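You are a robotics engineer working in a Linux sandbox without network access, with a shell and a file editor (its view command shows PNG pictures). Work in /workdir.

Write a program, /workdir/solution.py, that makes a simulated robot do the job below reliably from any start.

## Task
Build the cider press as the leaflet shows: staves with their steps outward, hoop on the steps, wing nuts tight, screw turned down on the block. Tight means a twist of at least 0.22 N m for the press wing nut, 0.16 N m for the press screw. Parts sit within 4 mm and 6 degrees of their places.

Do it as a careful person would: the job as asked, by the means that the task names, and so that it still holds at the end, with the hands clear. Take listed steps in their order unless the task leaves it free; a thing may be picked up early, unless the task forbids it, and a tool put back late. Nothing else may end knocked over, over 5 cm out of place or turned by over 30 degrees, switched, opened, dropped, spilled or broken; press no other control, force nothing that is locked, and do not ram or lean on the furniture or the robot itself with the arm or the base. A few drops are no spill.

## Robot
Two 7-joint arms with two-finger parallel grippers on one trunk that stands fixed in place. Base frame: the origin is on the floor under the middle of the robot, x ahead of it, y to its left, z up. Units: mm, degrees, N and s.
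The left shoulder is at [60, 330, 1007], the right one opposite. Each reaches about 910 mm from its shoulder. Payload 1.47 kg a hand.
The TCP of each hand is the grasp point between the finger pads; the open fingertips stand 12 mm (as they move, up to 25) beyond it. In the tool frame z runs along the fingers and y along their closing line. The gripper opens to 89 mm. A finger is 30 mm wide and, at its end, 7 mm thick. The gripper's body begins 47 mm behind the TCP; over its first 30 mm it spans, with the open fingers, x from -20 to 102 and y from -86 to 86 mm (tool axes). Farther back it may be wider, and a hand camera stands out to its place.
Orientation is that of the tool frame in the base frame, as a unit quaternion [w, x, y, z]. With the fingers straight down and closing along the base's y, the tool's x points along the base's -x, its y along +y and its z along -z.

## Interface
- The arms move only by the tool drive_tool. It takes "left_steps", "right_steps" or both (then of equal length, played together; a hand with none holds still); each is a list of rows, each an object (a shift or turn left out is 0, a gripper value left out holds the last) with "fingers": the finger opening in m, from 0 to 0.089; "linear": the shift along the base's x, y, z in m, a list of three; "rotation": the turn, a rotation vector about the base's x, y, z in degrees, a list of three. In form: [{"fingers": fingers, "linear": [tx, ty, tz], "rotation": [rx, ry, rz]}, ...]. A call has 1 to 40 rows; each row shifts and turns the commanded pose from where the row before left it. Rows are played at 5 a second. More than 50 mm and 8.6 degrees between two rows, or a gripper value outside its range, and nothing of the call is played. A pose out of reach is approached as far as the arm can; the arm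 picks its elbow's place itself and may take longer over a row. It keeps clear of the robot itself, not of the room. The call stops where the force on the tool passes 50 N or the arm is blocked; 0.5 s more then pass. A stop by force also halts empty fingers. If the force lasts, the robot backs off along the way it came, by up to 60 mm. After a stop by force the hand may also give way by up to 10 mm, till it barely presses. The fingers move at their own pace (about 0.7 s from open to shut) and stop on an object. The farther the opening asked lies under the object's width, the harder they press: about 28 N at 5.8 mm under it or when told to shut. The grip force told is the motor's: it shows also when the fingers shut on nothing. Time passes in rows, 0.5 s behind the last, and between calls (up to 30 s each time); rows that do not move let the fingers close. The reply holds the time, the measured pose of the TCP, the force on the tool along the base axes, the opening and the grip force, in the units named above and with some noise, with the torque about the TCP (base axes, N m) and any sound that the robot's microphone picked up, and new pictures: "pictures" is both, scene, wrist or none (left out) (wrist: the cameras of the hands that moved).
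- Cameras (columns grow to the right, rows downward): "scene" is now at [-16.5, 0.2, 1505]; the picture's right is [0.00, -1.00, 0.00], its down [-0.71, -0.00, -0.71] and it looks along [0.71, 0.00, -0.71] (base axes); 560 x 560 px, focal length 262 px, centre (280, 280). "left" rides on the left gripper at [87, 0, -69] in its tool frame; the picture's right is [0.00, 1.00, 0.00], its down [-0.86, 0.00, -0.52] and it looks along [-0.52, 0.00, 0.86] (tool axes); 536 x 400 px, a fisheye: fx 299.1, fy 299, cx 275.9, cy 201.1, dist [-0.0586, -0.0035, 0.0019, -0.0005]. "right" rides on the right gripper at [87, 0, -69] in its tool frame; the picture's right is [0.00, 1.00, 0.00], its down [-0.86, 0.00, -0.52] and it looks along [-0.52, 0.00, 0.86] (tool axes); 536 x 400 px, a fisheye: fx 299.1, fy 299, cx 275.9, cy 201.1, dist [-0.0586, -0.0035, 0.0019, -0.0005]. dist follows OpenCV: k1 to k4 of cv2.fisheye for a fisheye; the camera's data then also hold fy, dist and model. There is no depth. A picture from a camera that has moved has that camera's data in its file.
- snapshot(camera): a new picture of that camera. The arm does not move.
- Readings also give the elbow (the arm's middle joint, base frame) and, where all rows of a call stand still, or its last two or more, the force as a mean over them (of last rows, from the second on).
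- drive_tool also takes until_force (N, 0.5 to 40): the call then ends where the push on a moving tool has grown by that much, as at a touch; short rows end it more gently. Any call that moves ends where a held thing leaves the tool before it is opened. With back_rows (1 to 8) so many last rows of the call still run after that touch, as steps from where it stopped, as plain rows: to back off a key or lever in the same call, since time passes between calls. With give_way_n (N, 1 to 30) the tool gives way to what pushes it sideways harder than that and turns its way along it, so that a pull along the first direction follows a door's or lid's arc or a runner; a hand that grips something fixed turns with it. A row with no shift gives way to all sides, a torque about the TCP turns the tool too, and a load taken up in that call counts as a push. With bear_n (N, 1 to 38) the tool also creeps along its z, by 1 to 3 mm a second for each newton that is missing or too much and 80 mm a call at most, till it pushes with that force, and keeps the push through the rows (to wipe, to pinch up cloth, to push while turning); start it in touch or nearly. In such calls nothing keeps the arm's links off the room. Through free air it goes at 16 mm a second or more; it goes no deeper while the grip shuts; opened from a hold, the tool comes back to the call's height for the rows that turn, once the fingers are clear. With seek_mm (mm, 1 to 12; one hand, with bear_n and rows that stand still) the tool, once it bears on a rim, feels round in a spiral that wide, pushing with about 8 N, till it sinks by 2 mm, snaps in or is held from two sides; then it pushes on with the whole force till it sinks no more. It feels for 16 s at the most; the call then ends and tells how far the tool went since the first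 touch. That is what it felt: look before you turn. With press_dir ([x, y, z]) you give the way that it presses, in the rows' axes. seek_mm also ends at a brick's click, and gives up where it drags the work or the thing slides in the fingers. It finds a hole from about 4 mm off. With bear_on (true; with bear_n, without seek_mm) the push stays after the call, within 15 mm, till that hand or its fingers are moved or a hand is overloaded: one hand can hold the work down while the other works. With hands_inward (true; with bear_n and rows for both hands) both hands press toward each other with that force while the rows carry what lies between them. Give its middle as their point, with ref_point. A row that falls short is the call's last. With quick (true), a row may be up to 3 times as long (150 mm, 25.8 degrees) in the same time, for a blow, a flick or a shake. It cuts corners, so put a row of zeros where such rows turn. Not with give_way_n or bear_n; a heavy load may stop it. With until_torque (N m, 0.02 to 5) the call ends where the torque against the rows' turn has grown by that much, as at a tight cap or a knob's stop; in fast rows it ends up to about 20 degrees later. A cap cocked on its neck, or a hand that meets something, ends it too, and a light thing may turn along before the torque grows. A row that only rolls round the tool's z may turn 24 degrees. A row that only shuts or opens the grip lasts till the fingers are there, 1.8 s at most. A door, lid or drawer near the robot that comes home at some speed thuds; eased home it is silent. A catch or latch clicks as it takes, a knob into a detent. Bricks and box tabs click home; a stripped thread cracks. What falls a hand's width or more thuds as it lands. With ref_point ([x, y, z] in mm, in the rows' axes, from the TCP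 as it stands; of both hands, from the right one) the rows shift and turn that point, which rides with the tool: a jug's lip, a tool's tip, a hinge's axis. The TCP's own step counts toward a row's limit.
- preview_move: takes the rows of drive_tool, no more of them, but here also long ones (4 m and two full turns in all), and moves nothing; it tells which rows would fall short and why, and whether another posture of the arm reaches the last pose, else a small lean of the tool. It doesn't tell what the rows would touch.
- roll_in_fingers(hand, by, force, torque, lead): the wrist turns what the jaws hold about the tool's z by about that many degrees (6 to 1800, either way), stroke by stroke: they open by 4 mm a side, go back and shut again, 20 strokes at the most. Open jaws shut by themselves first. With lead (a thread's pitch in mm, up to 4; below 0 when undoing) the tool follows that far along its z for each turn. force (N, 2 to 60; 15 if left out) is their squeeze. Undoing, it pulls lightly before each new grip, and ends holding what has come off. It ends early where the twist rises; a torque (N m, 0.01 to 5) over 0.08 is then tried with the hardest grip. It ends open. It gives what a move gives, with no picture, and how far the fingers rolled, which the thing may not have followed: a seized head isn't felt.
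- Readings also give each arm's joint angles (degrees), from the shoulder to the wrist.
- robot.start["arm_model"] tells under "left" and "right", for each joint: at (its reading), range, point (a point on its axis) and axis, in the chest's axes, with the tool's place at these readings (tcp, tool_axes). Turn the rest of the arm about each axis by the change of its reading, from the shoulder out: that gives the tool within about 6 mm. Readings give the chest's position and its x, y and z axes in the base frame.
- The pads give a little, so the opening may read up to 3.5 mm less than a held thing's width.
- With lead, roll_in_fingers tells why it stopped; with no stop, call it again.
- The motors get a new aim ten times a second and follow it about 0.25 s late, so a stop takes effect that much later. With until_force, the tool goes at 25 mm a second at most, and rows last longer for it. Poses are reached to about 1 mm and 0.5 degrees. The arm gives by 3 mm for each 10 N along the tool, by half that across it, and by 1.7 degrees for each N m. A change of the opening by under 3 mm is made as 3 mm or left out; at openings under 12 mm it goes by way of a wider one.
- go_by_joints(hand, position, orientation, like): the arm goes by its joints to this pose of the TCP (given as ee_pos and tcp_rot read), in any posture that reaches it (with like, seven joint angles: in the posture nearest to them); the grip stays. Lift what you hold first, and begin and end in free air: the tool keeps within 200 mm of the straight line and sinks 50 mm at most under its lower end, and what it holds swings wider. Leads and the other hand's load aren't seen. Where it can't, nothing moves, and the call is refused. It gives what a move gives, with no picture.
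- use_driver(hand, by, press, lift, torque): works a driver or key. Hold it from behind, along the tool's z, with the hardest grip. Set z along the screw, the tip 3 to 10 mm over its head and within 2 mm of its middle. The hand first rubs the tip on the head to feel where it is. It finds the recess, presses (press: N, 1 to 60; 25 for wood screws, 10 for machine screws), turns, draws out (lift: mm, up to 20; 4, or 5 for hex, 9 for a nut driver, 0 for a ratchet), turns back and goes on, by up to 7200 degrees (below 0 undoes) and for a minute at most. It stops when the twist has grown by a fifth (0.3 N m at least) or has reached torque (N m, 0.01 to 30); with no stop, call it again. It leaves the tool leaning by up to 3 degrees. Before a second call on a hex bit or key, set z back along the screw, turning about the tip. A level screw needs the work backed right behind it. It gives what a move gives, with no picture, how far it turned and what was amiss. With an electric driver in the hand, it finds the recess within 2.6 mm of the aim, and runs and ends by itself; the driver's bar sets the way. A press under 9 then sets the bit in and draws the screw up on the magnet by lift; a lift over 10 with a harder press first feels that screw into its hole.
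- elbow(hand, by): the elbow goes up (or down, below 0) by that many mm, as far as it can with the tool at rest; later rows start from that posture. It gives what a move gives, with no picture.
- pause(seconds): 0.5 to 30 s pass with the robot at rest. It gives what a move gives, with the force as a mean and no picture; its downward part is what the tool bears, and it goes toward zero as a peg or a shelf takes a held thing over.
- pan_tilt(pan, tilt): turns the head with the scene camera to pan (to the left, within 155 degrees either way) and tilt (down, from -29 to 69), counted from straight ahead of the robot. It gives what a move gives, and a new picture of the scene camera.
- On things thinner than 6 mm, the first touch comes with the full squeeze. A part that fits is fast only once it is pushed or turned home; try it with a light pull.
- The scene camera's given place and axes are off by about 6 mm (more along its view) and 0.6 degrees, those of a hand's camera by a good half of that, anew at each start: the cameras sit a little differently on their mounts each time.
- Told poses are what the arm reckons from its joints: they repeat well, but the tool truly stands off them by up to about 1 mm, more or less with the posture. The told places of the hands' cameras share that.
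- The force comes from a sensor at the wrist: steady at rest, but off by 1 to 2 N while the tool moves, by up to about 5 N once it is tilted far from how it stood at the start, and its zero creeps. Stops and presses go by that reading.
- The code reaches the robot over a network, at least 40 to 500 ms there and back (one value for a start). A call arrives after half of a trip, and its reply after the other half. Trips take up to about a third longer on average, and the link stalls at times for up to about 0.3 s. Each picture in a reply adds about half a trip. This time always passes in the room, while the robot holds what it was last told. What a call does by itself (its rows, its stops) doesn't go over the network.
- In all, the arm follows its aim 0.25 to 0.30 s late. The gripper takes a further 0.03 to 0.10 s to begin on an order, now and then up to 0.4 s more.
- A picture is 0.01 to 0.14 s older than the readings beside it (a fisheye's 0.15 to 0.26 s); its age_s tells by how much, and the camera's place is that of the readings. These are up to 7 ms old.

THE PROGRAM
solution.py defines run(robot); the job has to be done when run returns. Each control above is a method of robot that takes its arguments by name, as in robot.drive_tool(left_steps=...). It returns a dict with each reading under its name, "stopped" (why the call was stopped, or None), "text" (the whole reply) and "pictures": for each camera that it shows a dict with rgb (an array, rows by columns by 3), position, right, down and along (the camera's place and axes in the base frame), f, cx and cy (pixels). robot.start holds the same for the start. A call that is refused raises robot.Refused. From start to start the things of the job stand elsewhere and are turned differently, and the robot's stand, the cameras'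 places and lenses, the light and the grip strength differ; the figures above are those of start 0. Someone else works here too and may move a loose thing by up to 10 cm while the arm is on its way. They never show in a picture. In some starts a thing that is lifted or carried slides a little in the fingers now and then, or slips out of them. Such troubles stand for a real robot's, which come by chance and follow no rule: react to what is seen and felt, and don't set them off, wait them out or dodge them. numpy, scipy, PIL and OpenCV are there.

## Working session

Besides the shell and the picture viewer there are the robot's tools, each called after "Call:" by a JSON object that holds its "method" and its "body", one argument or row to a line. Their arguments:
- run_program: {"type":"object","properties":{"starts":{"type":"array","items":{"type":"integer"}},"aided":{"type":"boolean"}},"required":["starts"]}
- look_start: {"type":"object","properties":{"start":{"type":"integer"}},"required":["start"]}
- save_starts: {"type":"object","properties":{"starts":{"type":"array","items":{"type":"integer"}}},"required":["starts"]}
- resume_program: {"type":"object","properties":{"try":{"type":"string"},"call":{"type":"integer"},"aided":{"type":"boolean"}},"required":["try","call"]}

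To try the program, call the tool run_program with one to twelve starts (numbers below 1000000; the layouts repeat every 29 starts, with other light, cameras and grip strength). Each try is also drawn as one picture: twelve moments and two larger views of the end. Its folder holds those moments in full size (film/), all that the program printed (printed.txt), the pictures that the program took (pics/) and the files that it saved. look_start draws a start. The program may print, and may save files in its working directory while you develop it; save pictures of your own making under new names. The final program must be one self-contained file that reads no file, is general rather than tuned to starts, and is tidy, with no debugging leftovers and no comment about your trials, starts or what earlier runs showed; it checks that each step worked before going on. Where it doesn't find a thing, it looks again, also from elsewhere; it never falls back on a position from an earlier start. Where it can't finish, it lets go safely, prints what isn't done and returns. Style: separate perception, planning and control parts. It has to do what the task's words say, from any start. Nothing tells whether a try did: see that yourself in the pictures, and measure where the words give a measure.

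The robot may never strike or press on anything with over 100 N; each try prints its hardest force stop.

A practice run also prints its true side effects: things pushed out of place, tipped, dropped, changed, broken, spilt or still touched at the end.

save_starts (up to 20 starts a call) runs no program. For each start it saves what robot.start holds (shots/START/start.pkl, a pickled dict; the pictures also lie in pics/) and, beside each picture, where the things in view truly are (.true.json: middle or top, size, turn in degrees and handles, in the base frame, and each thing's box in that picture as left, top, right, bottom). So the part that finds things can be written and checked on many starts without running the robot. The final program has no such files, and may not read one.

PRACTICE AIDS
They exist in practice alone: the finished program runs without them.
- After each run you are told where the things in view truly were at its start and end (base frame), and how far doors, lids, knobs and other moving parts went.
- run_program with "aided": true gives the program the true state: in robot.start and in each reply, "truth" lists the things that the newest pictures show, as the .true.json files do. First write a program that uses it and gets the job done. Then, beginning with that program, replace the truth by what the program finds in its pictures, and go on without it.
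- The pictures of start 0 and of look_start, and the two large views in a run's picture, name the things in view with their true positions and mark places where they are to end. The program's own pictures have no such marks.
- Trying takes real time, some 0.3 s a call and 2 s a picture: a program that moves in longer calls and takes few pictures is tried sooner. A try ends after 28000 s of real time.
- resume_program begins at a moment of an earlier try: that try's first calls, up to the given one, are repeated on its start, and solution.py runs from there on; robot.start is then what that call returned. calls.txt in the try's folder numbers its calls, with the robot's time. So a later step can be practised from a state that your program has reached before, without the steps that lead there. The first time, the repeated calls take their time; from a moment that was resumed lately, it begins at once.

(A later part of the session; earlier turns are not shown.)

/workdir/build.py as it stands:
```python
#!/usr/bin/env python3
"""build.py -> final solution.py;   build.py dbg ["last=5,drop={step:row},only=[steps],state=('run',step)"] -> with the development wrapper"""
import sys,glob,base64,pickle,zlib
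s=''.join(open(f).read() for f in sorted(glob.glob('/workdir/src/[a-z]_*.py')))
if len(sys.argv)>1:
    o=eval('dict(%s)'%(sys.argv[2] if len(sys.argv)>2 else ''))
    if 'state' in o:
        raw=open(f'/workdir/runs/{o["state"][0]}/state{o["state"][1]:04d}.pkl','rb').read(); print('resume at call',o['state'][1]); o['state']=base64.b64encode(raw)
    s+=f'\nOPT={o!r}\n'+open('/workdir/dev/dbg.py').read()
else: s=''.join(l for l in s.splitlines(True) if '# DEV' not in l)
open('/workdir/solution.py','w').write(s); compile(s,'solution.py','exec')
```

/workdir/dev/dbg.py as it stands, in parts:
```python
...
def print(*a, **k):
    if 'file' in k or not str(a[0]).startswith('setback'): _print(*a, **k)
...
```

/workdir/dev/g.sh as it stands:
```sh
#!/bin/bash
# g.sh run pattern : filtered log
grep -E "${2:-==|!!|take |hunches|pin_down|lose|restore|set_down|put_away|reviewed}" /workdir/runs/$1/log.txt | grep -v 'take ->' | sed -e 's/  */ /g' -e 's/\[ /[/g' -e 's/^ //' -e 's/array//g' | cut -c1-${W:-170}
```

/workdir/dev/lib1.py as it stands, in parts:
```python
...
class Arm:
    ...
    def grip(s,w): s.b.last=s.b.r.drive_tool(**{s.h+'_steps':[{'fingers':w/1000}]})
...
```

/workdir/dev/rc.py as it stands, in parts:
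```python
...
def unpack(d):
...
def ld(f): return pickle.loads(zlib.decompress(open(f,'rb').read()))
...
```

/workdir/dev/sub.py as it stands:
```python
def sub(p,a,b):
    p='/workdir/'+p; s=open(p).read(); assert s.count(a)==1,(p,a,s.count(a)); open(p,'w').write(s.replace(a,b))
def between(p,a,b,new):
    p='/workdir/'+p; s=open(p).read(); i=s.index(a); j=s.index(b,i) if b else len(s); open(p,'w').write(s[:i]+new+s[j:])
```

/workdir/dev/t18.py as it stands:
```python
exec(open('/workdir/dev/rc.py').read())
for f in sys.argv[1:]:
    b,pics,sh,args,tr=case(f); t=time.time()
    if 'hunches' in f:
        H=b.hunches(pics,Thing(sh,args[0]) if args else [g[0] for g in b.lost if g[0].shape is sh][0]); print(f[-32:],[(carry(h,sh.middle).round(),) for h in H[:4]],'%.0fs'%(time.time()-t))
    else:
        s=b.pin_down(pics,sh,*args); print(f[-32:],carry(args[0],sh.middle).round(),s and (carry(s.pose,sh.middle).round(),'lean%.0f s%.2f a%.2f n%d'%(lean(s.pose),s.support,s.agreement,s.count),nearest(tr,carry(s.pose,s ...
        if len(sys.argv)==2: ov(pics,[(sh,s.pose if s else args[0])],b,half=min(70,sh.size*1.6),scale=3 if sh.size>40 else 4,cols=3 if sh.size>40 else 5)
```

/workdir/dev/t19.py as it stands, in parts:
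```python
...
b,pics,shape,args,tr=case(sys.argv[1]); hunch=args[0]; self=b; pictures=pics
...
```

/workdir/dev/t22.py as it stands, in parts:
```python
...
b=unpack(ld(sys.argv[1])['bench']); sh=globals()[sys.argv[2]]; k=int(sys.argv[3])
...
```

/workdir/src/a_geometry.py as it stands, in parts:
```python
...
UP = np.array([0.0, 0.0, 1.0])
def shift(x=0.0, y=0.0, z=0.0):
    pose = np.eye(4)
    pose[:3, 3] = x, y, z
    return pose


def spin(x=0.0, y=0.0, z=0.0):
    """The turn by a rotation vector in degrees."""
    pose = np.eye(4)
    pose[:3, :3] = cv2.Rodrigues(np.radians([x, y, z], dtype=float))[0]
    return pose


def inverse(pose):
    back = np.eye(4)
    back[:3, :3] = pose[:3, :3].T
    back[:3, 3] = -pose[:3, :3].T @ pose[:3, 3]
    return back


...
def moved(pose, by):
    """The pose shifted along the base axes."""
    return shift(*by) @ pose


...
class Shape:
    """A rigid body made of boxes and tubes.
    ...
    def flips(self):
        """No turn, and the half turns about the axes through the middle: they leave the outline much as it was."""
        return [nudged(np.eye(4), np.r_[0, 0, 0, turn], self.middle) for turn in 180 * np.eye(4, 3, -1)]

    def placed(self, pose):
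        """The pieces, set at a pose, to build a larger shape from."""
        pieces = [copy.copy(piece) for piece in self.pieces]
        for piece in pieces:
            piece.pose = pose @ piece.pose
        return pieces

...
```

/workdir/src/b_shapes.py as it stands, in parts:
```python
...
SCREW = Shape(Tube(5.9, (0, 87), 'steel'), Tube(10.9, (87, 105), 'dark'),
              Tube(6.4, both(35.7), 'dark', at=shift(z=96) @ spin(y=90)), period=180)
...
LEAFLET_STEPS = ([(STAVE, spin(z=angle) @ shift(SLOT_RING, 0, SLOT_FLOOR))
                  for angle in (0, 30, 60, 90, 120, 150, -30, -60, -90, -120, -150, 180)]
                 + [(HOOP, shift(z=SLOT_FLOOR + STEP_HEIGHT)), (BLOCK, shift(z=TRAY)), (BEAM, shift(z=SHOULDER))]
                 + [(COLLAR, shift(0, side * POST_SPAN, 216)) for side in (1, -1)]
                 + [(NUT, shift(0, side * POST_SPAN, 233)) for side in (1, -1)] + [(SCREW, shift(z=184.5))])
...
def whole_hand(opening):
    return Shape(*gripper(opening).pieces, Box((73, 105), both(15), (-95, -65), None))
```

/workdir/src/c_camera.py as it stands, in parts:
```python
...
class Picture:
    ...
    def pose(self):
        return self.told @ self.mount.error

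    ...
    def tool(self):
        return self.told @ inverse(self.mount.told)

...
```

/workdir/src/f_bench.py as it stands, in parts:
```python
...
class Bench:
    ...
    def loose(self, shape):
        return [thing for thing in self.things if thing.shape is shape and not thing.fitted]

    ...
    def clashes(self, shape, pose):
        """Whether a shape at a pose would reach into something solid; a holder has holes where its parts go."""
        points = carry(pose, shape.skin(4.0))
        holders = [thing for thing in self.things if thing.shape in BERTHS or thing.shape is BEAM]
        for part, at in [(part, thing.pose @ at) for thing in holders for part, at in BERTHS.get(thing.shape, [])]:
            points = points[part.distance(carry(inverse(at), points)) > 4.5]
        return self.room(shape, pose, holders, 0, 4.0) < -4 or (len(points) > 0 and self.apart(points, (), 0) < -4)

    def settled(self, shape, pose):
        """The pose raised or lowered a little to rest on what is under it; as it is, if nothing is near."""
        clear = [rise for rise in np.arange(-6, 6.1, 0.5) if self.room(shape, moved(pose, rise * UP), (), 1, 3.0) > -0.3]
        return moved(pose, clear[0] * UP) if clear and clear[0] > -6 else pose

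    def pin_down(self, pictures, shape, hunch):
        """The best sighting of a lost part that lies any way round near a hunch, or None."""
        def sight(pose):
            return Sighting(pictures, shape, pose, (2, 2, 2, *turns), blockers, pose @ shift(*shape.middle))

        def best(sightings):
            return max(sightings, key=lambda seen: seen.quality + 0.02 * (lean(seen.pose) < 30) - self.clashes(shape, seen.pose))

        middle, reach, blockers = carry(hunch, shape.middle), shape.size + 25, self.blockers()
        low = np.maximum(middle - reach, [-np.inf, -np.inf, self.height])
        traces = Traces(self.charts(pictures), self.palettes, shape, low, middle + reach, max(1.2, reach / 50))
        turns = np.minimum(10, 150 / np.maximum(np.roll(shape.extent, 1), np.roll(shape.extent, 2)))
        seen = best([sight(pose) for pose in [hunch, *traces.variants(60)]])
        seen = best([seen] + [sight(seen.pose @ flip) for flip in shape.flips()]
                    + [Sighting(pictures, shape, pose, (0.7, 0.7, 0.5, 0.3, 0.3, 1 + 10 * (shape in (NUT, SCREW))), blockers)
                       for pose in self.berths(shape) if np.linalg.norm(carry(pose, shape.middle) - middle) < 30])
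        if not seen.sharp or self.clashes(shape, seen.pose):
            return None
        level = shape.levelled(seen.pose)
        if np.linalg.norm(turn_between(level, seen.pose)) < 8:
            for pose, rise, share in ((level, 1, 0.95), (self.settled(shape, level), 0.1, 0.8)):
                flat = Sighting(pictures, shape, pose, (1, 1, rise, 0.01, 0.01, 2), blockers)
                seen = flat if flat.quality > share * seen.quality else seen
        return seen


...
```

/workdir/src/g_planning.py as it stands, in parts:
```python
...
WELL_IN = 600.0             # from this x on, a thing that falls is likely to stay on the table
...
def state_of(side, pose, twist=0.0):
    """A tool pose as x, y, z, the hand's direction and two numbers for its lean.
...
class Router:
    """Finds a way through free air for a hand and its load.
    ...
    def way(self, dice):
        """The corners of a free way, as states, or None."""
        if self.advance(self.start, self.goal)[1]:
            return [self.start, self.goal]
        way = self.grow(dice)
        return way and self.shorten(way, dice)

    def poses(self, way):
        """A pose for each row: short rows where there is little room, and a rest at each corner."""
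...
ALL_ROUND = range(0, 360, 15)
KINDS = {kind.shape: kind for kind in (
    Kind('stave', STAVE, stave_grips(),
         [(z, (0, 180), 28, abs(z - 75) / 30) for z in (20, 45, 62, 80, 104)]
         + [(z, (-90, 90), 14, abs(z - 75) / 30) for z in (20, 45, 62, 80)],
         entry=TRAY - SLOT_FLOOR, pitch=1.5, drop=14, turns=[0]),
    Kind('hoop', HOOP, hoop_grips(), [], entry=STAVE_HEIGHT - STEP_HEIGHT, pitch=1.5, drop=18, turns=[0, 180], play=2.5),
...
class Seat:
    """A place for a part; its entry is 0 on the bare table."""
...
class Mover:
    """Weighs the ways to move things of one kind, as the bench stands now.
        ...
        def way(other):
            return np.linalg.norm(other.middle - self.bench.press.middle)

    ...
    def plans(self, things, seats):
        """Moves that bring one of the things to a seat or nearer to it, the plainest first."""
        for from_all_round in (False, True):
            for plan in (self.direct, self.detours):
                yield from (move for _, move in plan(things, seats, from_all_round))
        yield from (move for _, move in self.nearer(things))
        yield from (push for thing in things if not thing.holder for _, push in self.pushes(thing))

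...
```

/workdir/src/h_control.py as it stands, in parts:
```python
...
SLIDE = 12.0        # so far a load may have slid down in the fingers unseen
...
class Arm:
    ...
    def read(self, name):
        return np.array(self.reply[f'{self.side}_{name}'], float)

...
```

```bash
cd /workdir; python3 - <<'E'
exec(open('dev/sub.py').read())
sub('src/f_bench.py','''[sight(seen.pose @ flip) for flip in shape.flips()]
''','''[sight(seen.pose @ flip @ shift(z=along * shape.size)) for flip in shape.flips() for along in (-0.11, 0, 0.11)]
''')
sub('src/f_bench.py','np.arange(-6, 6.1, 0.5)','np.arange(-8, 8.1, 0.5)')
sub('src/f_bench.py','clear[0] > -6','clear[0] > -8')
E
./build.py; (python3 dev/t18.py runs/028_start11/r0672_pin_down_STAVE*.pkl runs/028_start11/r0303_pin_down_STAVE*.pkl  > /tmp/a.txt &  python3 dev/t18.py runs/028_start16/r0557_pin_down_STAVE*.pkl runs/028_start16/r0736_pin_down_STAVE*.pkl  ; wait; cat /tmp/a.txt) | sed 's/array//g'; ./build.py dbg "lean=1"
```

```text
rt16/r0557_pin_down_STAVE_14.pkl [605. 281. 820.] (([612., 283., 805.]), 'lean10 s0.61 a0.94 n586', (([ 0.9,  0.4, -0.6]), 9)) 20s
rt16/r0736_pin_down_STAVE_24.pkl [610. 275. 812.] (([604., 300., 799.]), 'lean32 s0.43 a0.87 n243', (([-6.9, 17.4, -7.1]), 9)) 16s
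rt11/r0672_pin_down_STAVE_22.pkl [ 656. -229.  827.] (([ 653., -231.,  821.]), 'lean0 s0.46 a0.94 n685', (([-2.8,  0.5,  0.8]), 0)) 20s
art11/r0303_pin_down_STAVE_6.pkl [566. 202. 832.] (([567., 224., 805.]), 'lean10 s0.54 a0.92 n600', (([ 0.5,  0.6, -0.9]), 10)) 18s
```

Call:
{"method": "run_program", "body": {
  "starts": [6,7,8,9,10,17,18,19],
  "aided": true
}}

```text
start 6: the program ran to its end; ended at 2084 s after 1068 calls; force stops 0; side effects: none; picture: runs/029_start6/film.png
truly, at the start (base frame, mm): oak stave middle [565.0, 287.0, 806.0], turned -109.0 degrees; oak stave middle [608.0, 272.0, 806.0], turned -109.0 degrees; oak stave middle [652.0, 257.0, 806.0], turned -109.0 degrees; oak stave middle [548.0, 237.0, 806.0], turned -109.0 degrees; oak stave middle [592.0, 223.0, 806.0], turned -109.0 degrees; oak stave middle [635.0, 208.0, 806.0], turned -109.0 degrees; oak stave middle [558.0, -206.0, 806.0], turned -105.0 degrees; oak stave middle [603.0, -218.0, 806.0], turned -105.0 degrees; oak stave middle [647.0, -229.0, 806.0], turned -105.0 degrees; oak stave middle [545.0, -256.0, 806.0], turned -105.0 degrees; oak stave middle [589.0, -268.0, 806.0], turned -105.0 degrees; oak stave middle [634.0, -280.0, 806.0], turned -105.0 degrees; basket hoop middle [851.0, 314.0, 751.0], turned -79.0 degrees; pressing block middle [782.0, -247.0, 805.0], turned -96.0 degrees; crossbeam middle [584.0, 11.0, 753.0], turned -100.0 degrees; brass collar middle [534.0, 402.0, 744.0], turned -77.0 degrees
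truly, at the end (base frame, mm): oak stave middle [685.0, -26.0, 820.0], turned -60.0 degrees; oak stave middle [710.0, -50.0, 820.0], turned -30.0 degrees; oak stave middle [710.0, 70.0, 820.0], turned -150.0 degrees; oak stave middle [806.0, -25.0, 820.0], turned 60.0 degrees; oak stave middle [745.0, -60.0, 820.0], turned 0.0 degrees; oak stave middle [780.0, 70.0, 820.0], turned 150.0 degrees; oak stave middle [816.0, 10.0, 820.0], turned 90.0 degrees; oak stave middle [780.0, -51.0, 820.0], turned 30.0 degrees; oak stave middle [745.0, 80.0, 820.0], turned -180.0 degrees; oak stave middle [806.0, 45.0, 820.0], turned 120.0 degrees; oak stave middle [675.0, 10.0, 820.0], turned -90.0 degrees; oak stave middle [684.0, 45.0, 820.0], turned -119.0 degrees; basket hoop middle [745.0, 10.0, 866.0], turned -90.0 degrees; pressing block middle [744.0, 11.0, 845.0], turned -60.0 degrees; crossbeam middle [745.0, 10.0, 943.0], turned -90.0 degrees; brass collar middle [746.0, 131.0, 960.0], turned -126.0 degrees
the press is built
[]

start 7: the program ran to its end; ended at 2675 s after 1200 calls; force stops 0; side effects: none; picture: runs/029_start7/film.png
truly, at the start (base frame, mm): oak stave middle [577.0, 296.0, 806.0], turned -90.0 degrees; oak stave middle [623.0, 296.0, 806.0], turned -90.0 degrees; oak stave middle [669.0, 296.0, 806.0], turned -90.0 degrees; oak stave middle [577.0, 244.0, 806.0], turned -90.0 degrees; oak stave middle [623.0, 244.0, 806.0], turned -90.0 degrees; oak stave middle [669.0, 244.0, 806.0], turned -90.0 degrees; oak stave middle [560.0, -172.0, 806.0], turned -96.0 degrees; oak stave middle [606.0, -176.0, 806.0], turned -96.0 degrees; oak stave middle [652.0, -181.0, 806.0], turned -96.0 degrees; oak stave middle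 [555.0, -223.0, 806.0], turned -96.0 degrees; oak stave middle [601.0, -228.0, 806.0], turned -96.0 degrees; oak stave middle [646.0, -233.0, 806.0], turned -96.0 degrees; basket hoop middle [799.0, 317.0, 751.0], turned -93.0 degrees; pressing block middle [811.0, -242.0, 805.0], turned -59.0 degrees; crossbeam middle [557.0, 39.0, 753.0], turned -88.0 degrees; brass collar middle [568.0, 357.0, 744.0], turned -102.0 degrees
truly, at the end (base frame, mm): oak stave middle [806.0, -25.0, 820.0], turned 60.0 degrees; oak stave middle [710.0, -51.0, 820.0], turned -30.0 degrees; oak stave middle [711.0, 70.0, 820.0], turned -150.0 degrees; oak stave middle [815.0, 9.0, 820.0], turned 90.0 degrees; oak stave middle [745.0, -60.0, 820.0], turned 0.0 degrees; oak stave middle [780.0, 70.0, 820.0], turned 150.0 degrees; oak stave middle [806.0, 45.0, 820.0], turned 120.0 degrees; oak stave middle [780.0, -51.0, 820.0], turned 30.0 degrees; oak stave middle [745.0, 80.0, 820.0], turned -180.0 degrees; oak stave middle [675.0, 10.0, 820.0], turned -90.0 degrees; oak stave middle [684.0, -25.0, 820.0], turned -60.0 degrees; oak stave middle [685.0, 44.0, 820.0], turned -120.0 degrees; basket hoop middle [745.0, 9.0, 866.0], turned -90.0 degrees; pressing block middle [745.0, 10.0, 845.0], turned -45.0 degrees; crossbeam middle [745.0, 10.0, 943.0], turned -90.0 degrees; brass collar middle [746.0, 132.0, 960.0], turned -172.0 degrees
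the press is built
['16:fingers missed the collar']

start 8: the program ran to its end; ended at 2404 s after 1151 calls; force stops 0; side effects: none; picture: runs/029_start8/film.png
truly, at the start (base frame, mm): oak stave middle [535.0, 281.0, 806.0], turned -88.0 degrees; oak stave middle [581.0, 282.0, 806.0], turned -88.0 degrees; oak stave middle [627.0, 284.0, 806.0], turned -88.0 degrees; oak stave middle [537.0, 229.0, 806.0], turned -88.0 degrees; oak stave middle [583.0, 230.0, 806.0], turned -88.0 degrees; oak stave middle [629.0, 232.0, 806.0], turned -88.0 degrees; oak stave middle [545.0, -207.0, 806.0], turned -80.0 degrees; oak stave middle [591.0, -199.0, 806.0], turned -80.0 degrees; oak stave middle [636.0, -191.0, 806.0], turned -80.0 degrees; oak stave middle [554.0, -259.0, 806.0], turned -80.0 degrees; oak stave middle [600.0, -250.0, 806.0], turned -80.0 degrees; oak stave middle [645.0, -242.0, 806.0], turned -80.0 degrees; basket hoop middle [922.0, 297.0, 751.0], turned -87.0 degrees; pressing block middle [788.0, -242.0, 805.0], turned -88.0 degrees; crossbeam middle [603.0, 2.0, 753.0], turned -87.0 degrees; brass collar middle [585.0, 408.0, 744.0], turned -66.0 degrees
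truly, at the end (base frame, mm): oak stave middle [806.0, -26.0, 820.0], turned 60.0 degrees; oak stave middle [684.0, -25.0, 820.0], turned -60.0 degrees; oak stave middle [745.0, -60.0, 820.0], turned 0.0 degrees; oak stave middle [815.0, 10.0, 820.0], turned 90.0 degrees; oak stave middle [711.0, -51.0, 820.0], turned -30.0 degrees; oak stave middle [780.0, 70.0, 820.0], turned 150.0 degrees; oak stave middle [806.0, 45.0, 820.0], turned 120.0 degrees; oak stave middle [684.0, 45.0, 820.0], turned -120.0 degrees; oak stave middle [745.0, 79.0, 820.0], turned -180.0 degrees; oak stave middle [675.0, 10.0, 820.0], turned -90.0 degrees; oak stave middle [780.0, -51.0, 820.0], turned 30.0 degrees; oak stave middle [710.0, 70.0, 820.0], turned -150.0 degrees; basket hoop middle [744.0, 8.0, 866.0], turned -90.0 degrees; pressing block middle [745.0, 10.0, 845.0], turned -61.0 degrees; crossbeam middle [744.0, 10.0, 943.0], turned -90.0 degrees; brass collar middle [745.0, 131.0, 960.0], turned -37.0 degrees
the press is built
['6:stave does not sit in its plac']

start 9: the simulator could not run this start; take another

start 10: the program ran to its end; ended at 1714 s after 768 calls; force stops 0; side effects: none; picture: runs/029_start10/film.png
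truly, at the start (base frame, mm): oak stave middle [533.0, 302.0, 806.0], turned -92.0 degrees; oak stave middle [579.0, 300.0, 806.0], turned -92.0 degrees; oak stave middle [625.0, 299.0, 806.0], turned -92.0 degrees; oak stave middle [532.0, 250.0, 806.0], turned -92.0 degrees; oak stave middle [577.0, 248.0, 806.0], turned -92.0 degrees; oak stave middle [623.0, 247.0, 806.0], turned -92.0 degrees; oak stave middle [566.0, -223.0, 806.0], turned -83.0 degrees; oak stave middle [612.0, -217.0, 806.0], turned -83.0 degrees; oak stave middle [658.0, -212.0, 806.0], turned -83.0 degrees; oak stave middle [572.0, -274.0, 806.0], turned -83.0 degrees; oak stave middle [618.0, -269.0, 806.0], turned -83.0 degrees; oak stave middle [664.0, -264.0, 806.0], turned -83.0 degrees; basket hoop middle [758.0, 334.0, 751.0], turned -89.0 degrees; pressing block middle [780.0, -242.0, 805.0], turned -107.0 degrees; crossbeam middle [563.0, 16.0, 753.0], turned -99.0 degrees; brass collar middle [544.0, 394.0, 744.0], turned -121.0 degrees
truly, at the end (base frame, mm): oak stave middle [805.0, -25.0, 820.0], turned 60.0 degrees; oak stave middle [684.0, -25.0, 820.0], turned -60.0 degrees; oak stave middle [745.0, -60.0, 820.0], turned 0.0 degrees; oak stave middle [815.0, 10.0, 820.0], turned 90.0 degrees; oak stave middle [710.0, -50.0, 820.0], turned -30.0 degrees; oak stave middle [780.0, 70.0, 820.0], turned 150.0 degrees; oak stave middle [805.0, 45.0, 820.0], turned 120.0 degrees; oak stave middle [612.0, -217.0, 806.0], turned -84.0 degrees; oak stave middle [745.0, 80.0, 820.0], turned 180.0 degrees; oak stave middle [780.0, -50.0, 820.0], turned 30.0 degrees; oak stave middle [684.0, 44.0, 820.0], turned -120.0 degrees; oak stave middle [710.0, 70.0, 820.0], turned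 -150.0 degrees; basket hoop middle [758.0, 334.0, 751.0], turned -89.0 degrees; pressing block middle [780.0, -242.0, 805.0], turned -107.0 degrees; crossbeam middle [563.0, 16.0, 753.0], turned -99.0 degrees; brass collar middle [544.0, 394.0, 744.0], turned -121.0 degrees
not done: stave, hoop, block, crossbeam, collar, collar, wing nut, wing nut, screw
['5:stave slipped out of the finge', '11:right arm has no free way', '11:right arm has no free way', '11:right arm has no free way', '11:right arm has no free way', '11:right arm has no free way', '11:right arm has no free way', '11:right arm has no free way']

start 17: the program ran to its end; ended at 2378 s after 1125 calls; force stops 0; side effects: none; picture: runs/029_start17/film.png
truly, at the start (base frame, mm): oak stave middle [541.0, 274.0, 806.0], turned -88.0 degrees; oak stave middle [587.0, 276.0, 806.0], turned -88.0 degrees; oak stave middle [633.0, 278.0, 806.0], turned -88.0 degrees; oak stave middle [543.0, 222.0, 806.0], turned -88.0 degrees; oak stave middle [589.0, 224.0, 806.0], turned -88.0 degrees; oak stave middle [635.0, 226.0, 806.0], turned -88.0 degrees; oak stave middle [590.0, -208.0, 806.0], turned -82.0 degrees; oak stave middle [635.0, -202.0, 806.0], turned -82.0 degrees; oak stave middle [681.0, -196.0, 806.0], turned -82.0 degrees; oak stave middle [597.0, -260.0, 806.0], turned -82.0 degrees; oak stave middle [642.0, -254.0, 806.0], turned -82.0 degrees; oak stave middle [688.0, -248.0, 806.0], turned -82.0 degrees; basket hoop middle [765.0, 339.0, 751.0], turned -96.0 degrees; pressing block middle [801.0, -221.0, 805.0], turned -92.0 degrees; crossbeam middle [580.0, 32.0, 753.0], turned -89.0 degrees; brass collar middle [542.0, 342.0, 744.0], turned -92.0 degrees
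truly, at the end (base frame, mm): oak stave middle [806.0, 45.0, 820.0], turned 120.0 degrees; oak stave middle [685.0, -25.0, 820.0], turned -61.0 degrees; oak stave middle [745.0, -60.0, 820.0], turned 0.0 degrees; oak stave middle [815.0, 10.0, 820.0], turned 91.0 degrees; oak stave middle [806.0, -25.0, 820.0], turned 59.0 degrees; oak stave middle [780.0, 71.0, 820.0], turned 150.0 degrees; oak stave middle [710.0, -51.0, 820.0], turned -30.0 degrees; oak stave middle [710.0, 70.0, 820.0], turned -150.0 degrees; oak stave middle [745.0, 81.0, 820.0], turned -180.0 degrees; oak stave middle [675.0, 10.0, 820.0], turned -90.0 degrees; oak stave middle [780.0, -50.0, 820.0], turned 30.0 degrees; oak stave middle [684.0, 45.0, 820.0], turned -120.0 degrees; basket hoop middle [745.0, 10.0, 866.0], turned -93.0 degrees; pressing block middle [745.0, 11.0, 845.0], turned -80.0 degrees; crossbeam middle [745.0, 9.0, 943.0], turned -90.0 degrees; brass collar middle [745.0, 133.0, 960.0], turned -172.0 degrees
the press is built
['2:stave slipped out of the finge']

start 18: the program ran to its end; ended at 2506 s after 1284 calls; force stops 0; side effects: none; picture: runs/029_start18/film.png
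truly, at the start (base frame, mm): oak stave middle [557.0, 300.0, 806.0], turned -96.0 degrees; oak stave middle [603.0, 295.0, 806.0], turned -96.0 degrees; oak stave middle [649.0, 290.0, 806.0], turned -96.0 degrees; oak stave middle [552.0, 248.0, 806.0], turned -96.0 degrees; oak stave middle [598.0, 243.0, 806.0], turned -96.0 degrees; oak stave middle [643.0, 239.0, 806.0], turned -96.0 degrees; oak stave middle [545.0, -191.0, 806.0], turned -96.0 degrees; oak stave middle [590.0, -195.0, 806.0], turned -96.0 degrees; oak stave middle [636.0, -200.0, 806.0], turned -96.0 degrees; oak stave middle [539.0, -242.0, 806.0], turned -96.0 degrees; oak stave middle [585.0, -247.0, 806.0], turned -96.0 degrees; oak stave middle [631.0, -252.0, 806.0], turned -96.0 degrees; basket hoop middle [785.0, 285.0, 751.0], turned -87.0 degrees; pressing block middle [776.0, -220.0, 805.0], turned -91.0 degrees; crossbeam middle [528.0, 5.0, 753.0], turned -89.0 degrees; brass collar middle [627.0, 422.0, 744.0], turned -96.0 degrees
truly, at the end (base frame, mm): oak stave middle [684.0, -25.0, 820.0], turned -61.0 degrees; oak stave middle [710.0, -51.0, 820.0], turned -30.0 degrees; oak stave middle [710.0, 70.0, 820.0], turned -150.0 degrees; oak stave middle [806.0, -25.0, 820.0], turned 60.0 degrees; oak stave middle [745.0, -61.0, 820.0], turned 0.0 degrees; oak stave middle [780.0, 71.0, 820.0], turned 150.0 degrees; oak stave middle [815.0, 10.0, 820.0], turned 90.0 degrees; oak stave middle [780.0, -51.0, 820.0], turned 30.0 degrees; oak stave middle [745.0, 80.0, 820.0], turned -180.0 degrees; oak stave middle [806.0, 45.0, 820.0], turned 120.0 degrees; oak stave middle [675.0, 10.0, 820.0], turned -90.0 degrees; oak stave middle [684.0, 44.0, 820.0], turned -120.0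 degrees; basket hoop middle [744.0, 9.0, 866.0], turned -90.0 degrees; pressing block middle [746.0, 11.0, 845.0], turned -62.0 degrees; crossbeam middle [746.0, 10.0, 943.0], turned -90.0 degrees; brass collar middle [745.0, 132.0, 960.0], turned -21.0 degrees
the press is built
['1:stave does not sit in its plac', '12:hoop is no longer where it was', '13:block is not where it was set ']

start 19: the program ran to its end; ended at 2196 s after 1151 calls; force stops 0; side effects: none; picture: runs/029_start19/film.png
truly, at the start (base frame, mm): oak stave middle [559.0, 281.0, 806.0], turned -90.0 degrees; oak stave middle [605.0, 281.0, 806.0], turned -90.0 degrees; oak stave middle [651.0, 280.0, 806.0], turned -90.0 degrees; oak stave middle [559.0, 229.0, 806.0], turned -90.0 degrees; oak stave middle [605.0, 229.0, 806.0], turned -90.0 degrees; oak stave middle [651.0, 228.0, 806.0], turned -90.0 degrees; oak stave middle [553.0, -198.0, 806.0], turned -100.0 degrees; oak stave middle [598.0, -206.0, 806.0], turned -100.0 degrees; oak stave middle [643.0, -214.0, 806.0], turned -100.0 degrees; oak stave middle [543.0, -249.0, 806.0], turned -100.0 degrees; oak stave middle [589.0, -257.0, 806.0], turned -100.0 degrees; oak stave middle [634.0, -265.0, 806.0], turned -100.0 degrees; basket hoop middle [769.0, 357.0, 751.0], turned -89.0 degrees; pressing block middle [844.0, -260.0, 805.0], turned -93.0 degrees; crossbeam middle [563.0, -2.0, 753.0], turned -75.0 degrees; brass collar middle [595.0, 371.0, 744.0], turned -121.0 degrees
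truly, at the end (base frame, mm): oak stave middle [685.0, -25.0, 820.0], turned -60.0 degrees; oak stave middle [710.0, -50.0, 820.0], turned -30.0 degrees; oak stave middle [745.0, -60.0, 820.0], turned 0.0 degrees; oak stave middle [806.0, -25.0, 820.0], turned 60.0 degrees; oak stave middle [710.0, 70.0, 820.0], turned -149.0 degrees; oak stave middle [780.0, 70.0, 820.0], turned 150.0 degrees; oak stave middle [815.0, 10.0, 820.0], turned 90.0 degrees; oak stave middle [780.0, -50.0, 820.0], turned 30.0 degrees; oak stave middle [745.0, 80.0, 820.0], turned -180.0 degrees; oak stave middle [806.0, 45.0, 820.0], turned 120.0 degrees; oak stave middle [675.0, 10.0, 820.0], turned -90.0 degrees; oak stave middle [684.0, 45.0, 820.0], turned -120.0 degrees; basket hoop middle [744.0, 10.0, 866.0], turned -90.0 degrees; pressing block middle [746.0, 11.0, 845.0], turned -63.0 degrees; crossbeam middle [745.0, 10.0, 943.0], turned -90.0 degrees; brass collar middle [746.0, 132.0, 960.0], turned 180.0 degrees
the press is built
['12:hoop is no longer where it was', '12:left arm fell short']
```

```bash
cd /workdir; ls runs/029_start9 2>/dev/null | head -5; tail -3 runs/029_start9/log.txt; W=200 dev/g.sh 029_start10 "== step|TROUBLE|take |route|NoWay" | tail -24 | head -14; ls runs/029_start10 | grep state | tail -3
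```

```text
log.txt
pics
printed.txt
r0284_hunches_STAVE_1.pkl
r0302_pin_down_STAVE_2.pkl
 927  1848    see SCREW 1 d [-2.8 -0.6  6.9 -0.3  1.   0.9] s0.82 a0.91 n129
 927  1848  check_load -> held [  9.3   0.2 -14.3]
 927  1848  take -> w 21.3 q [ -27.   53.   20.   54.   18.   79. -101.]
507 1054 == step 11 STAVE real 1322
508 1054 take stave right [611.4 -214.3 799.1] lean180 to [605. -480. 860.4] e0 h6>-84 tilt45>45 w28 drop0 st336/450 real 1476
509 1086 !! take NoWay('the right arm has no free way')
509 1086 !! TROUBLE NoWay('the right arm has no free way')
550 1159 == step 11 STAVE real 1569
554 1196 take stave right [611.4 -214.3 799.1] lean180 to [605. -480. 860.4] e0 h96>-24 tilt45>45 w14 drop0 st501/335 real 1669
555 1197 !! take NoWay('the right arm has no free way')
555 1197 !! TROUBLE NoWay('the right arm has no free way')
595 1263 == step 11 STAVE real 1732
596 1263 take stave right [611.4 -216.9 798.8] lean180 to [605. -480. 860.4] e0 h-84>6 tilt45>45 w14 drop0 st535/343 real 1810
597 1295 !! take NoWay('the right arm has no free way')
597 1295 !! TROUBLE NoWay('the right arm has no free way')
638 1375 == step 11 STAVE real 1881
642 1412 take stave right [611.4 -216.9 798.8] lean180 to [605. -480. 860.4] e0 h96>6 tilt60>60 w14 drop0 st517/329 real 1961
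state0682.pkl
state0720.pkl
state0725.pkl
```

```bash
cd /workdir; for s in 6 7 8 17 18 19; do echo "--- $s"; grep -E "tighten|screw_home|TROUBLE|lose " runs/029_start$s/log.txt | cut -c1-130; done; sed -n 1,108p dev/dbg.py | cut -c1-220
```

```text
--- 6
 757  1512  tighten -> 0.396
 760  1516  screw_home -> True
 888  1752  tighten -> 0.552
 891  1756  screw_home -> True
1022  2006  tighten -> 0.220
1025  2010  screw_home -> True
--- 7
 589  1384 !! TROUBLE Missed('the fingers missed the collar')
 631  1456 lose COLLAR [ 666.4 -300.6  743.9]
 843  1946  tighten -> 0.671
 846  1951  screw_home -> True
 969  2204  tighten -> 0.151
 972  2208  screw_home -> False
1000  2258  tighten -> 0.153
1003  2263  screw_home -> False
1017  2285  tighten -> 0.522
1020  2290  screw_home -> True
1154  2584  tighten -> 0.635
1157  2589  screw_home -> True
--- 8
 244   604 !! TROUBLE Trouble('the stave does not sit in its place')
 286   673 lose STAVE [807.3 -26.3 836.6]
 808  1747  tighten -> 0.502
 811  1752  screw_home -> True
 936  1997  tighten -> 0.175
 939  2001  screw_home -> False
 964  2037  tighten -> 0.501
 967  2041  screw_home -> True
1105  2320  tighten -> 0.648
1108  2324  screw_home -> True
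--- 17
 139   327 !! TROUBLE Dropped('the stave slipped out of the fingers')
 139   327 lose STAVE [634.  224.4 831.8]
 809  1757  tighten -> 0.541
 812  1762  screw_home -> True
 937  2009  tighten -> 0.410
 940  2013  screw_home -> True
1078  2292  tighten -> 0.281
1081  2296  screw_home -> True
--- 18
 101   258 !! TROUBLE Trouble('the stave does not sit in its place')
 142   318 lose STAVE [806.6  44.3 835.4]
 524  1092 !! TROUBLE Missed('the hoop is no longer where it was')
 565  1149 lose HOOP [784.5 285.1 751.6]
 636  1328 !! TROUBLE Trouble('the block is not where it was set down')
 678  1388 lose BLOCK [745.7  10.7 844.5]
 949  1902  tighten -> 0.491
 952  1906  screw_home -> True
1097  2163  tighten -> 0.688
1100  2167  screw_home -> True
1238  2429  tighten -> 0.630
1241  2433  screw_home -> True
--- 19
 429   890 !! TROUBLE Missed('the hoop is no longer where it was')
 470   945 lose HOOP [768.1 356.6 751.4]
 495  1017 !! TROUBLE Trouble('the left arm fell short')
 819  1619  tighten -> 0.426
 822  1623  screw_home -> True
 945  1840  tighten -> 0.180
 948  1843  screw_home -> False
 964  1864  tighten -> 0.550
 967  1867  screw_home -> True
1105  2120  tighten -> 0.616
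1108  2124  screw_home -> True


# ---------------- development wrapper ----------------
import pickle, time, traceback, base64, zlib
np.set_printoptions(suppress=True, precision=1, linewidth=200)
NAMES = {v: k for k, v in list(globals().items()) if isinstance(v, Shape)}
LOG = open('log.txt', 'w'); T0 = time.time(); ST = {'n': 0, 't': 0, 'pic': 0, 'k': 0}
def log(*a): print('%4d %5.0f' % (ST['n'], ST['t']), *a, file=LOG, flush=True)
class Proxy:
    def __init__(s, r): s.r = r; s.start = r.start; s.Refused = r.Refused
    def __getattr__(s, name):
        f = getattr(s.r, name)
        def g(**k):
            ST['n'] += 1; out = f(**k); ST['t'] = out.get('time', ST['t']); ST['truth'] = out.get('truth') or ST.get('truth'); ST.setdefault('alltruth', []).append(out.get('truth')) if out.get('truth') else 0
            extra = [l for l in out['text'].split('\n') if not l.startswith(('left_', 'right_', 'time', 'chest', 'head', 'every row', 'truth', 'left joints', 'right joints'))]
            if name == 'drive_tool' and (extra or 'until_force' in k or ST.get('fork')):
                h = 'left' if 'left_steps' in k else 'right'
                log('    >', h[0], np.array(out[h + '_ee_pos']), 'F', out[h + '_contact_force'], 'M', out[h + '_wrist_torque'], 'w', out[h + '_grip_width'], [e[:12] + e[28:75] if e.startswith('stopped') else e[:120] for 
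            elif extra: log('    >', name, [e[:200] for e in extra])
            return out
        return g
def six(P, Q): return np.r_[P[:3, 3] - Q[:3, 3], turn_between(Q, P)]
def overlay(picture, shape, pose, blockers, name):
    o = Outline(picture, shape, pose, picture.hand() + blockers); L = inverse(picture.pose) @ pose
    im = cv2.resize(picture.raw[:, :, ::-1], None, fx=2, fy=2, interpolation=cv2.INTER_CUBIC)
    if len(o.points) > 3:
        o.match(L, 2); good = (np.abs(o.misses(L)) < .9) & (o.strength > .3)
        for p, g in zip(o.project(L)[0], good): cv2.circle(im, tuple(int(v) for v in np.rint(((p + .5) * 2 - .5) * 8)), 7, (255, 255, 0) if g else (255, 0, 255), -1, cv2.LINE_AA, 3)
    cv2.imwrite(name + '.jpg', im)
_pi = Picture.__init__
def pi(s, data, *a):
    _pi(s, data, *a); s.raw = np.asarray(data['rgb']); s.data = data; s.n = ST['n']
Picture.__init__ = pi
_sd = Picture.steadied
def sd(s, o, *more):
    p = _sd(s, o, *more); p.other = o.data; return p
Picture.steadied = sd
def truth_of(arm):
    ts = ST.get('truth') or []; ts = ts['things'] if isinstance(ts, dict) else ts; m = arm.load.middle
    t = min(ts, key=lambda t: np.linalg.norm(m - t.get('centre', [0, 0, 0])), default=None)
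    return ('est-true', m - t['centre'], 'tilt %.1f/%s' % (lean(arm.load.pose), t.get('tilt'))) if t and 'centre' in t and np.linalg.norm(m - t['centre']) < 40 else ()
_si = Sighting.__init__
def si(s, pictures, shape, guess, spread, blockers, axes=None):
    _si(s, pictures, shape, guess, spread, blockers, axes); d = six(s.pose, guess); A = np.eye(3) if axes is None else axes[:3, :3]; d = np.r_[d[:3] @ A, d[3:] @ A]
    if ST.get("quiet"): return
    if True: log('   see', NAMES.get(shape, '?'), len(pictures), 'd', d, 's%.2f a%.2f n%d' % (s.support, s.agreement, s.count), *(('at', carry(s.pose, shape.middle), 'lean%.0f' % lean(s.pose)) if len(pictures) > 1 else (
    if len(pictures) == 1 and not OPT.get('lean'):
        p = pictures[0]; ST['k'] += 1; name = 'o%04d_%s_%d' % (p.n, NAMES.get(shape, 'x'), ST['k'])
        if shape is PRESS and s.support > .5: return
        overlay(p, shape, s.pose, blockers, name)
        pickle.dump(dict(data=p.data, other=getattr(p, 'other', None), pieces=None if shape in NAMES else [(type(q).__name__, vars(q)) for q in shape.pieces], opening=p.opening, mount=vars(p.mount), shape=NAMES.get(shape
Sighting.__init__ = si
def wrapm(cls, name, before=None, after=None):
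    f = getattr(cls, name)
    def g(s, *a, **k):
        if before: log(name, *before(s, *a))
        try: out = f(s, *a, **k)
        except Trouble as e: log('!!', name, repr(e)); raise
        if after: log(' ' + name, '->', *after(s, out, *a))
        return out
    setattr(cls, name, g)
def desc(m):
    a, z = m.thing.pose @ m.grip.pose, m.seat.pose @ m.grip.pose
    return (m.kind.name, m.side, m.thing.middle, 'lean%.0f' % lean(m.thing.pose), 'to', m.seat.pose[:3, 3], 'e%d h%.0f>%.0f tilt%.0f>%.0f w%d drop%.0f st%.0f/%.0f' % (m.seat.entry, state_of(m.side, a)[3], state_of(m.side
wrapm(Handler, 'take', lambda s, m: desc(m), lambda s, o, m: ('w', s.rig.arms[m.side].opening, 'q', s.rig.arms[m.side].read('joint angles').round()))
wrapm(Handler, 'check_load', None, lambda s, o, arm, *a: ('held', (inverse(arm.grip.pose) - arm.held)[:3, 3], *truth_of(arm)))
wrapm(Handler, 'enter', None, lambda s, o, arm, m, seat, *a: (o, 'h%.1f' % s.height(arm, seat)))
wrapm(Handler, 'lower', None, lambda s, o, arm, m, seat, *a: ('h%.1f' % s.height(arm, seat),))
wrapm(Handler, 'set_down', None, lambda s, o, m: (six(m.thing.pose, m.seat.pose),))
wrapm(Handler, 'put_away', lambda s, *a: ())
wrapm(Handler, 'can_make', None, lambda s, o, m: (o,) if o or isinstance(m, Push) else (o, *desc(m)))
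wrapm(Handler, 'push', lambda s, p: (p.side, p.thing.middle, state_of(p.side, p.start).round(), state_of(p.side, p.end).round()))
wrapm(Fork, 'screw_home', None, lambda s, o, *a: (o,))
_ti = Fork.tighten
def ti(s, idle):
    ST['fork'] = 1; log('   idle %.2f roll %.0f' % (idle, s.roll))
    try: return _ti(s, idle)
    finally: ST['fork'] = 0
Fork.tighten = ti
wrapm(Fork, 'tighten', None, lambda s, o, *a: ('%.3f' % o,))
_sg = Fork.sight
def sg(s):
    ST['quiet'] = 1
    before = s.level
    try: _sg(s)
    finally: ST['quiet'] = 0
    log(' sight level %.1f > %.1f (end %.1f) heading %.0f' % (before, s.level, s.end, heading(s.thing.pose)))
Fork.sight = sg
wrapm(Bench, 'lose', lambda s, g: (NAMES[g[0].shape], g[0].middle))
wrapm(Bench, 'restore', lambda s, g, p: (NAMES[g[0].shape], carry(p, g[0].shape.middle), 'lean%.0f' % lean(p)))
def pack(b): return dict(things=[(NAMES[t.shape], t.pose, t.fitted, b.things.index(t.holder) if t.holder else None) for t in b.things], lost=[[(NAMES[t.shape], t.pose) for t in g] for g in b.lost], palettes={NAMES.get(k)
def dump(name, **d): open(name, 'wb').write(zlib.compress(pickle.dumps(d)))
def keep(name):
    f = getattr(Bench, name)
    def g(b, pictures, what, *a):
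        shape = getattr(what, 'shape', what); t = time.time(); ST['k'] += 1; base = 'r%04d_%s_%s_%d' % (ST['n'], name, NAMES[shape], ST['k'])
        dump(base + '.pkl', bench=pack(b), shape=NAMES[shape], args=a or (what.pose,), truth=ST.get('alltruth'), pics=[dict(data=p.data, opening=p.opening, mount=vars(p.mount)) for p in pictures])
        ST['quiet'] = 1; out = f(b, pictures, what, *a); ST['quiet'] = 0; log(' ' + name, NAMES[shape], [carry(p, shape.middle).round() for p in out[:4]] if name == 'hunches' else out and (carry(out.pose, shape.middle), 
        if name == 'pin_down' and out:
            for k, p in enumerate(pictures): overlay(p, shape, out.pose, b.blockers(), base + '_%d' % k)
        return out
    setattr(Bench, name, g)
keep('hunches'); keep('pin_down')
def save(job): dump('state%04d.pkl' % ST['n'], n=ST['n'], bench=pack(job.rig.bench), tight=[s.tight for s in job.steps], mounts={h: vars(a.mount) for h, a in job.rig.arms.items()})
_adv = Job.advance
def adv(s, step):
    k = ST['step'] = OPT.get('only', range(20))[s.steps.index(step)]; save(s); log('== step', k, NAMES[step.shape], 'real %.0f' % (time.time() - T0))
    if k >= OPT.get('last', 99): raise SystemExit
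```

```bash
cd /workdir; ls -lt --time-style=full-iso runs/029_start9 | head -6; ls -lt --time-style=full-iso runs/029_start9/pics | head -3; for s in 6 7 8 10 17 18 19; do stat -c '%y %n' runs/029_start$s/log.txt runs/029_start$s/film.png; done; tail -22 runs/029_start9/log.txt | cut -c1-200; cat runs/029_start9/printed.txt | tail -5; ps aux --sort=-%cpu | head -5 | cut -c1-200; free -m
```

```text
total 14492
-rw-r--r-- 1 agent agent   53718 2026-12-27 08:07:41.631452637 +0000 log.txt
drwxr-xr-x 2 agent agent   12288 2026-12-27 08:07:41.170203980 +0000 pics
-rw-r--r-- 1 agent agent  193426 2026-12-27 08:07:25.239452038 +0000 state0915.pkl
-rw-r--r-- 1 agent agent  193434 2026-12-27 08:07:02.995451225 +0000 state0892.pkl
-rw-r--r-- 1 agent agent  193451 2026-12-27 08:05:02.867446834 +0000 state0785.pkl
total 55780
-rw-r--r-- 1 agent agent    272 1970-01-01 00:00:00.000000000 +0000 000_left.json
-rw-r--r-- 1 agent agent 367763 1970-01-01 00:00:00.000000000 +0000 000_left.png
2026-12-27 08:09:33.231456716 +0000 runs/029_start6/log.txt
1970-01-01 00:00:00.000000000 +0000 runs/029_start6/film.png
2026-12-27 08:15:32.664505087 +0000 runs/029_start7/log.txt
1970-01-01 00:00:00.000000000 +0000 runs/029_start7/film.png
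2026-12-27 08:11:45.251461541 +0000 runs/029_start8/log.txt
1970-01-01 00:00:00.000000000 +0000 runs/029_start8/film.png
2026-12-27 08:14:23.151739600 +0000 runs/029_start10/log.txt
1970-01-01 00:00:00.000000000 +0000 runs/029_start10/film.png
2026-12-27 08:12:06.407462314 +0000 runs/029_start17/log.txt
1970-01-01 00:00:00.000000000 +0000 runs/029_start17/film.png
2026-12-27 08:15:00.467468676 +0000 runs/029_start18/log.txt
1970-01-01 00:00:00.000000000 +0000 runs/029_start18/film.png
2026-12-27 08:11:49.723461705 +0000 runs/029_start19/log.txt
1970-01-01 00:00:00.000000000 +0000 runs/029_start19/film.png
 911  1822     > r [ 737.5 -111.8  997. ] F [-0.1, 0.4, -0.6] M [-0.04, -0.05, -0.05] w 20.7 []
 912  1823     > r [ 737.5 -112.   997.1] F [-0.1, 0.2, -0.7] M [-0.02, -0.06, -0.05] w 20.7 []
 912  1823  tighten -> 0.464
 915  1827  sight level 964.1 > 964.2 (end 964.2) heading -10
 915  1827  screw_home -> True
 915  1827 == step 19 SCREW real 1931
 916  1827  can_make -> True
 916  1827 take screw right [ 733.3 -402.8  801.7] lean0 to [744.5  10.4 924.7] e31 h83>30 tilt33>33 w22 drop0 st617/608 real 1933
 920  1837    see ? 1 d [-0.6  0.6 -0.2  0.  -0.1 -0.1] s0.86 a0.88 n238
 920  1837    see SCREW 1 d [ 0.  -0.   0.1 -0.  -0.  -0. ] s0.85 a0.89 n125
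 922  1841     > r [ 731.5 -409.6  855.5] F [-0.3, -0.1, -0.7] M [0.09, -0.06, -0.06] w 43.5 []
 924  1844     > r [ 731.5 -409.1  899.8] F [-0.2, -0.3, -2.1] M [0.1, -0.04, -0.06] w 21.3 []
 927  1848    see SCREW 1 d [ 2.6  0.3  0.6 -0.5  0.3  0.7] s0.32 a0.77 n147
 927  1848    see SCREW 1 d [-7.5  0.  13.4 -0.6  0.8  0.7] s0.65 a0.90 n134
 927  1848    see SCREW 1 d [-3.8 -0.2  8.7 -0.5  1.1  0.8] s0.82 a0.91 n130
 927  1848    see SCREW 1 d [ 0.4 -0.3  1.8 -0.5  0.9  0.8] s0.81 a0.91 n131
 927  1848    see SCREW 1 d [ 4.2 -0.3 -5.  -0.5  0.6  0.8] s0.82 a0.91 n127
 927  1848    see SCREW 1 d [  8.2  -0.3 -11.8  -0.5   0.4   0.8] s0.84 a0.91 n124
 927  1848    see SCREW 1 d [-11.9   1.    9.7  -1.1  -3.1   0.4] s0.61 a0.86 n126
 927  1848    see SCREW 1 d [-2.8 -0.6  6.9 -0.3  1.   0.9] s0.82 a0.91 n129
 927  1848  check_load -> held [  9.3   0.2 -14.3]
 927  1848  take -> w 21.3 q [ -27.   53.   20.   54.   18.   79. -101.]
USER       PID %CPU %MEM    VSZ   RSS TTY      STAT START   TIME COMMAND
root         1  0.4  0.3  66092 14036 ?        S<Ll 00:02   3:56 /process_api --firecracker-init --addr 0.0.0.0:2024 --max-ws-buffer-size 32768 --block-local-connections --log-vsock-port 5002 --contro
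root      7948  0.1  0.0      0     0 ?        I    15:21   0:00 [kdamond.0]
root        43  0.0  0.0      0     0 ?        SN   00:02   0:07 [khugepaged]
               total        used        free      shared  buff/cache   available
Mem:            3984         320        3720          13         136        3664
Swap:              0           0           0
```

```bash
cd /workdir
grep -n "while " src/*.py; grep -n "itertools.count" src/*.py; cat dev/t22.py | head -20; cat > /tmp/t.py <<'E'
exec(open('/workdir/dev/rc.py').read())
import faulthandler; faulthandler.dump_traceback_later(40, exit=True)
d=ld('runs/029_start9/state0915.pkl'); b=unpack(d['bench'])
scr=b.loose(SCREW)[0]; seat=[Seat(b.press.pose@LEAFLET_STEPS[19][1]@spin(z=t),31.5) for t in ALL_ROUND]
m=next(Mover(b,KINDS[SCREW]).plans([scr],seat)); tool=scr.pose@m.grip.pose; tool=moved(tool,(909.8-tool[2,3])*UP)
held=inverse(m.grip.pose)-shift(9.3,.2,-14.3)+np.eye(4); slid=moved(held,-SLIDE*tool[2,:3])
body=Shape(*whole_hand(21).pieces,*SCREW.placed(held),*SCREW.placed(slid)); print(tool[:3,3],(tool@held)[:3,3])
goal=moved(m.seat.pose,49.5*UP)@inverse(held)
r=Router(b,'right',body,[scr],state_of('right',tool),state_of('right',goal),WELL_IN,.7); print([e[1:] for e in r.ends])
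w=r.way(np.random.default_rng(0)); print(w and len(w)); print(len(r.poses(w)))
E
timeout 60 python3 /tmp/t.py 2>&1 | cut -c1-150 | head -20
```

```text
src/g_planning.py:149:        while True:
src/g_planning.py:210:            while share < 1:
src/g_planning.py:333:HOVER = 18.0        # a part waits so far over its entry while the camera checks it
src/h_control.py:140:    """Both arms and the bench that they share; one arm waits at home while the other works."""
src/k_fork.py:108:        while self.thread.tight * 1.7 > loaded - idle > most - idle - 0.1 and self.roll < self.LAST + 35:
src/l_job.py:105:        while tries < MOST_TRIES:
# plans from a saved state
exec(open('/workdir/dev/rc.py').read())
b=unpack(ld(sys.argv[1])['bench']); sh=globals()[sys.argv[2]]; k=int(sys.argv[3])
seats=[Seat(b.press.pose@LEAFLET_STEPS[k][1]@spin(z=t),KINDS[sh].entry) for t in KINDS[sh].turns]
th=b.loose(sh); print([(t.middle.round(),round(lean(t.pose)),round(heading(t.pose))) for t in th]); t=time.time()
for m in itertools.islice(Mover(b,KINDS[sh]).plans(th,seats),4):
    if isinstance(m,Push): print('push',m.side,state_of(m.side,m.start).round(),state_of(m.side,m.end).round(),round(time.time()-t))
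    else: print('move',m.side,state_of(m.side,m.thing.pose@m.grip.pose).round(),state_of(m.side,m.seat.pose@m.grip.pose).round(),m.grip.width,m.seat.entry,round(time.time()-t))
Timeout (0:00:40)!
Thread 0x00007f8a33f05780 (most recent call first):
  File "/workdir/src/f_bench.py", line 90 in apart
  File "/workdir/src/f_bench.py", line 98 in room
  File "/workdir/src/g_planning.py", line 134 in room
  File "/workdir/src/g_planning.py", line 211 in <genexpr>
  File "/workdir/src/g_planning.py", line 211 in poses
  File "/tmp/t.py", line 10 in <module>
```

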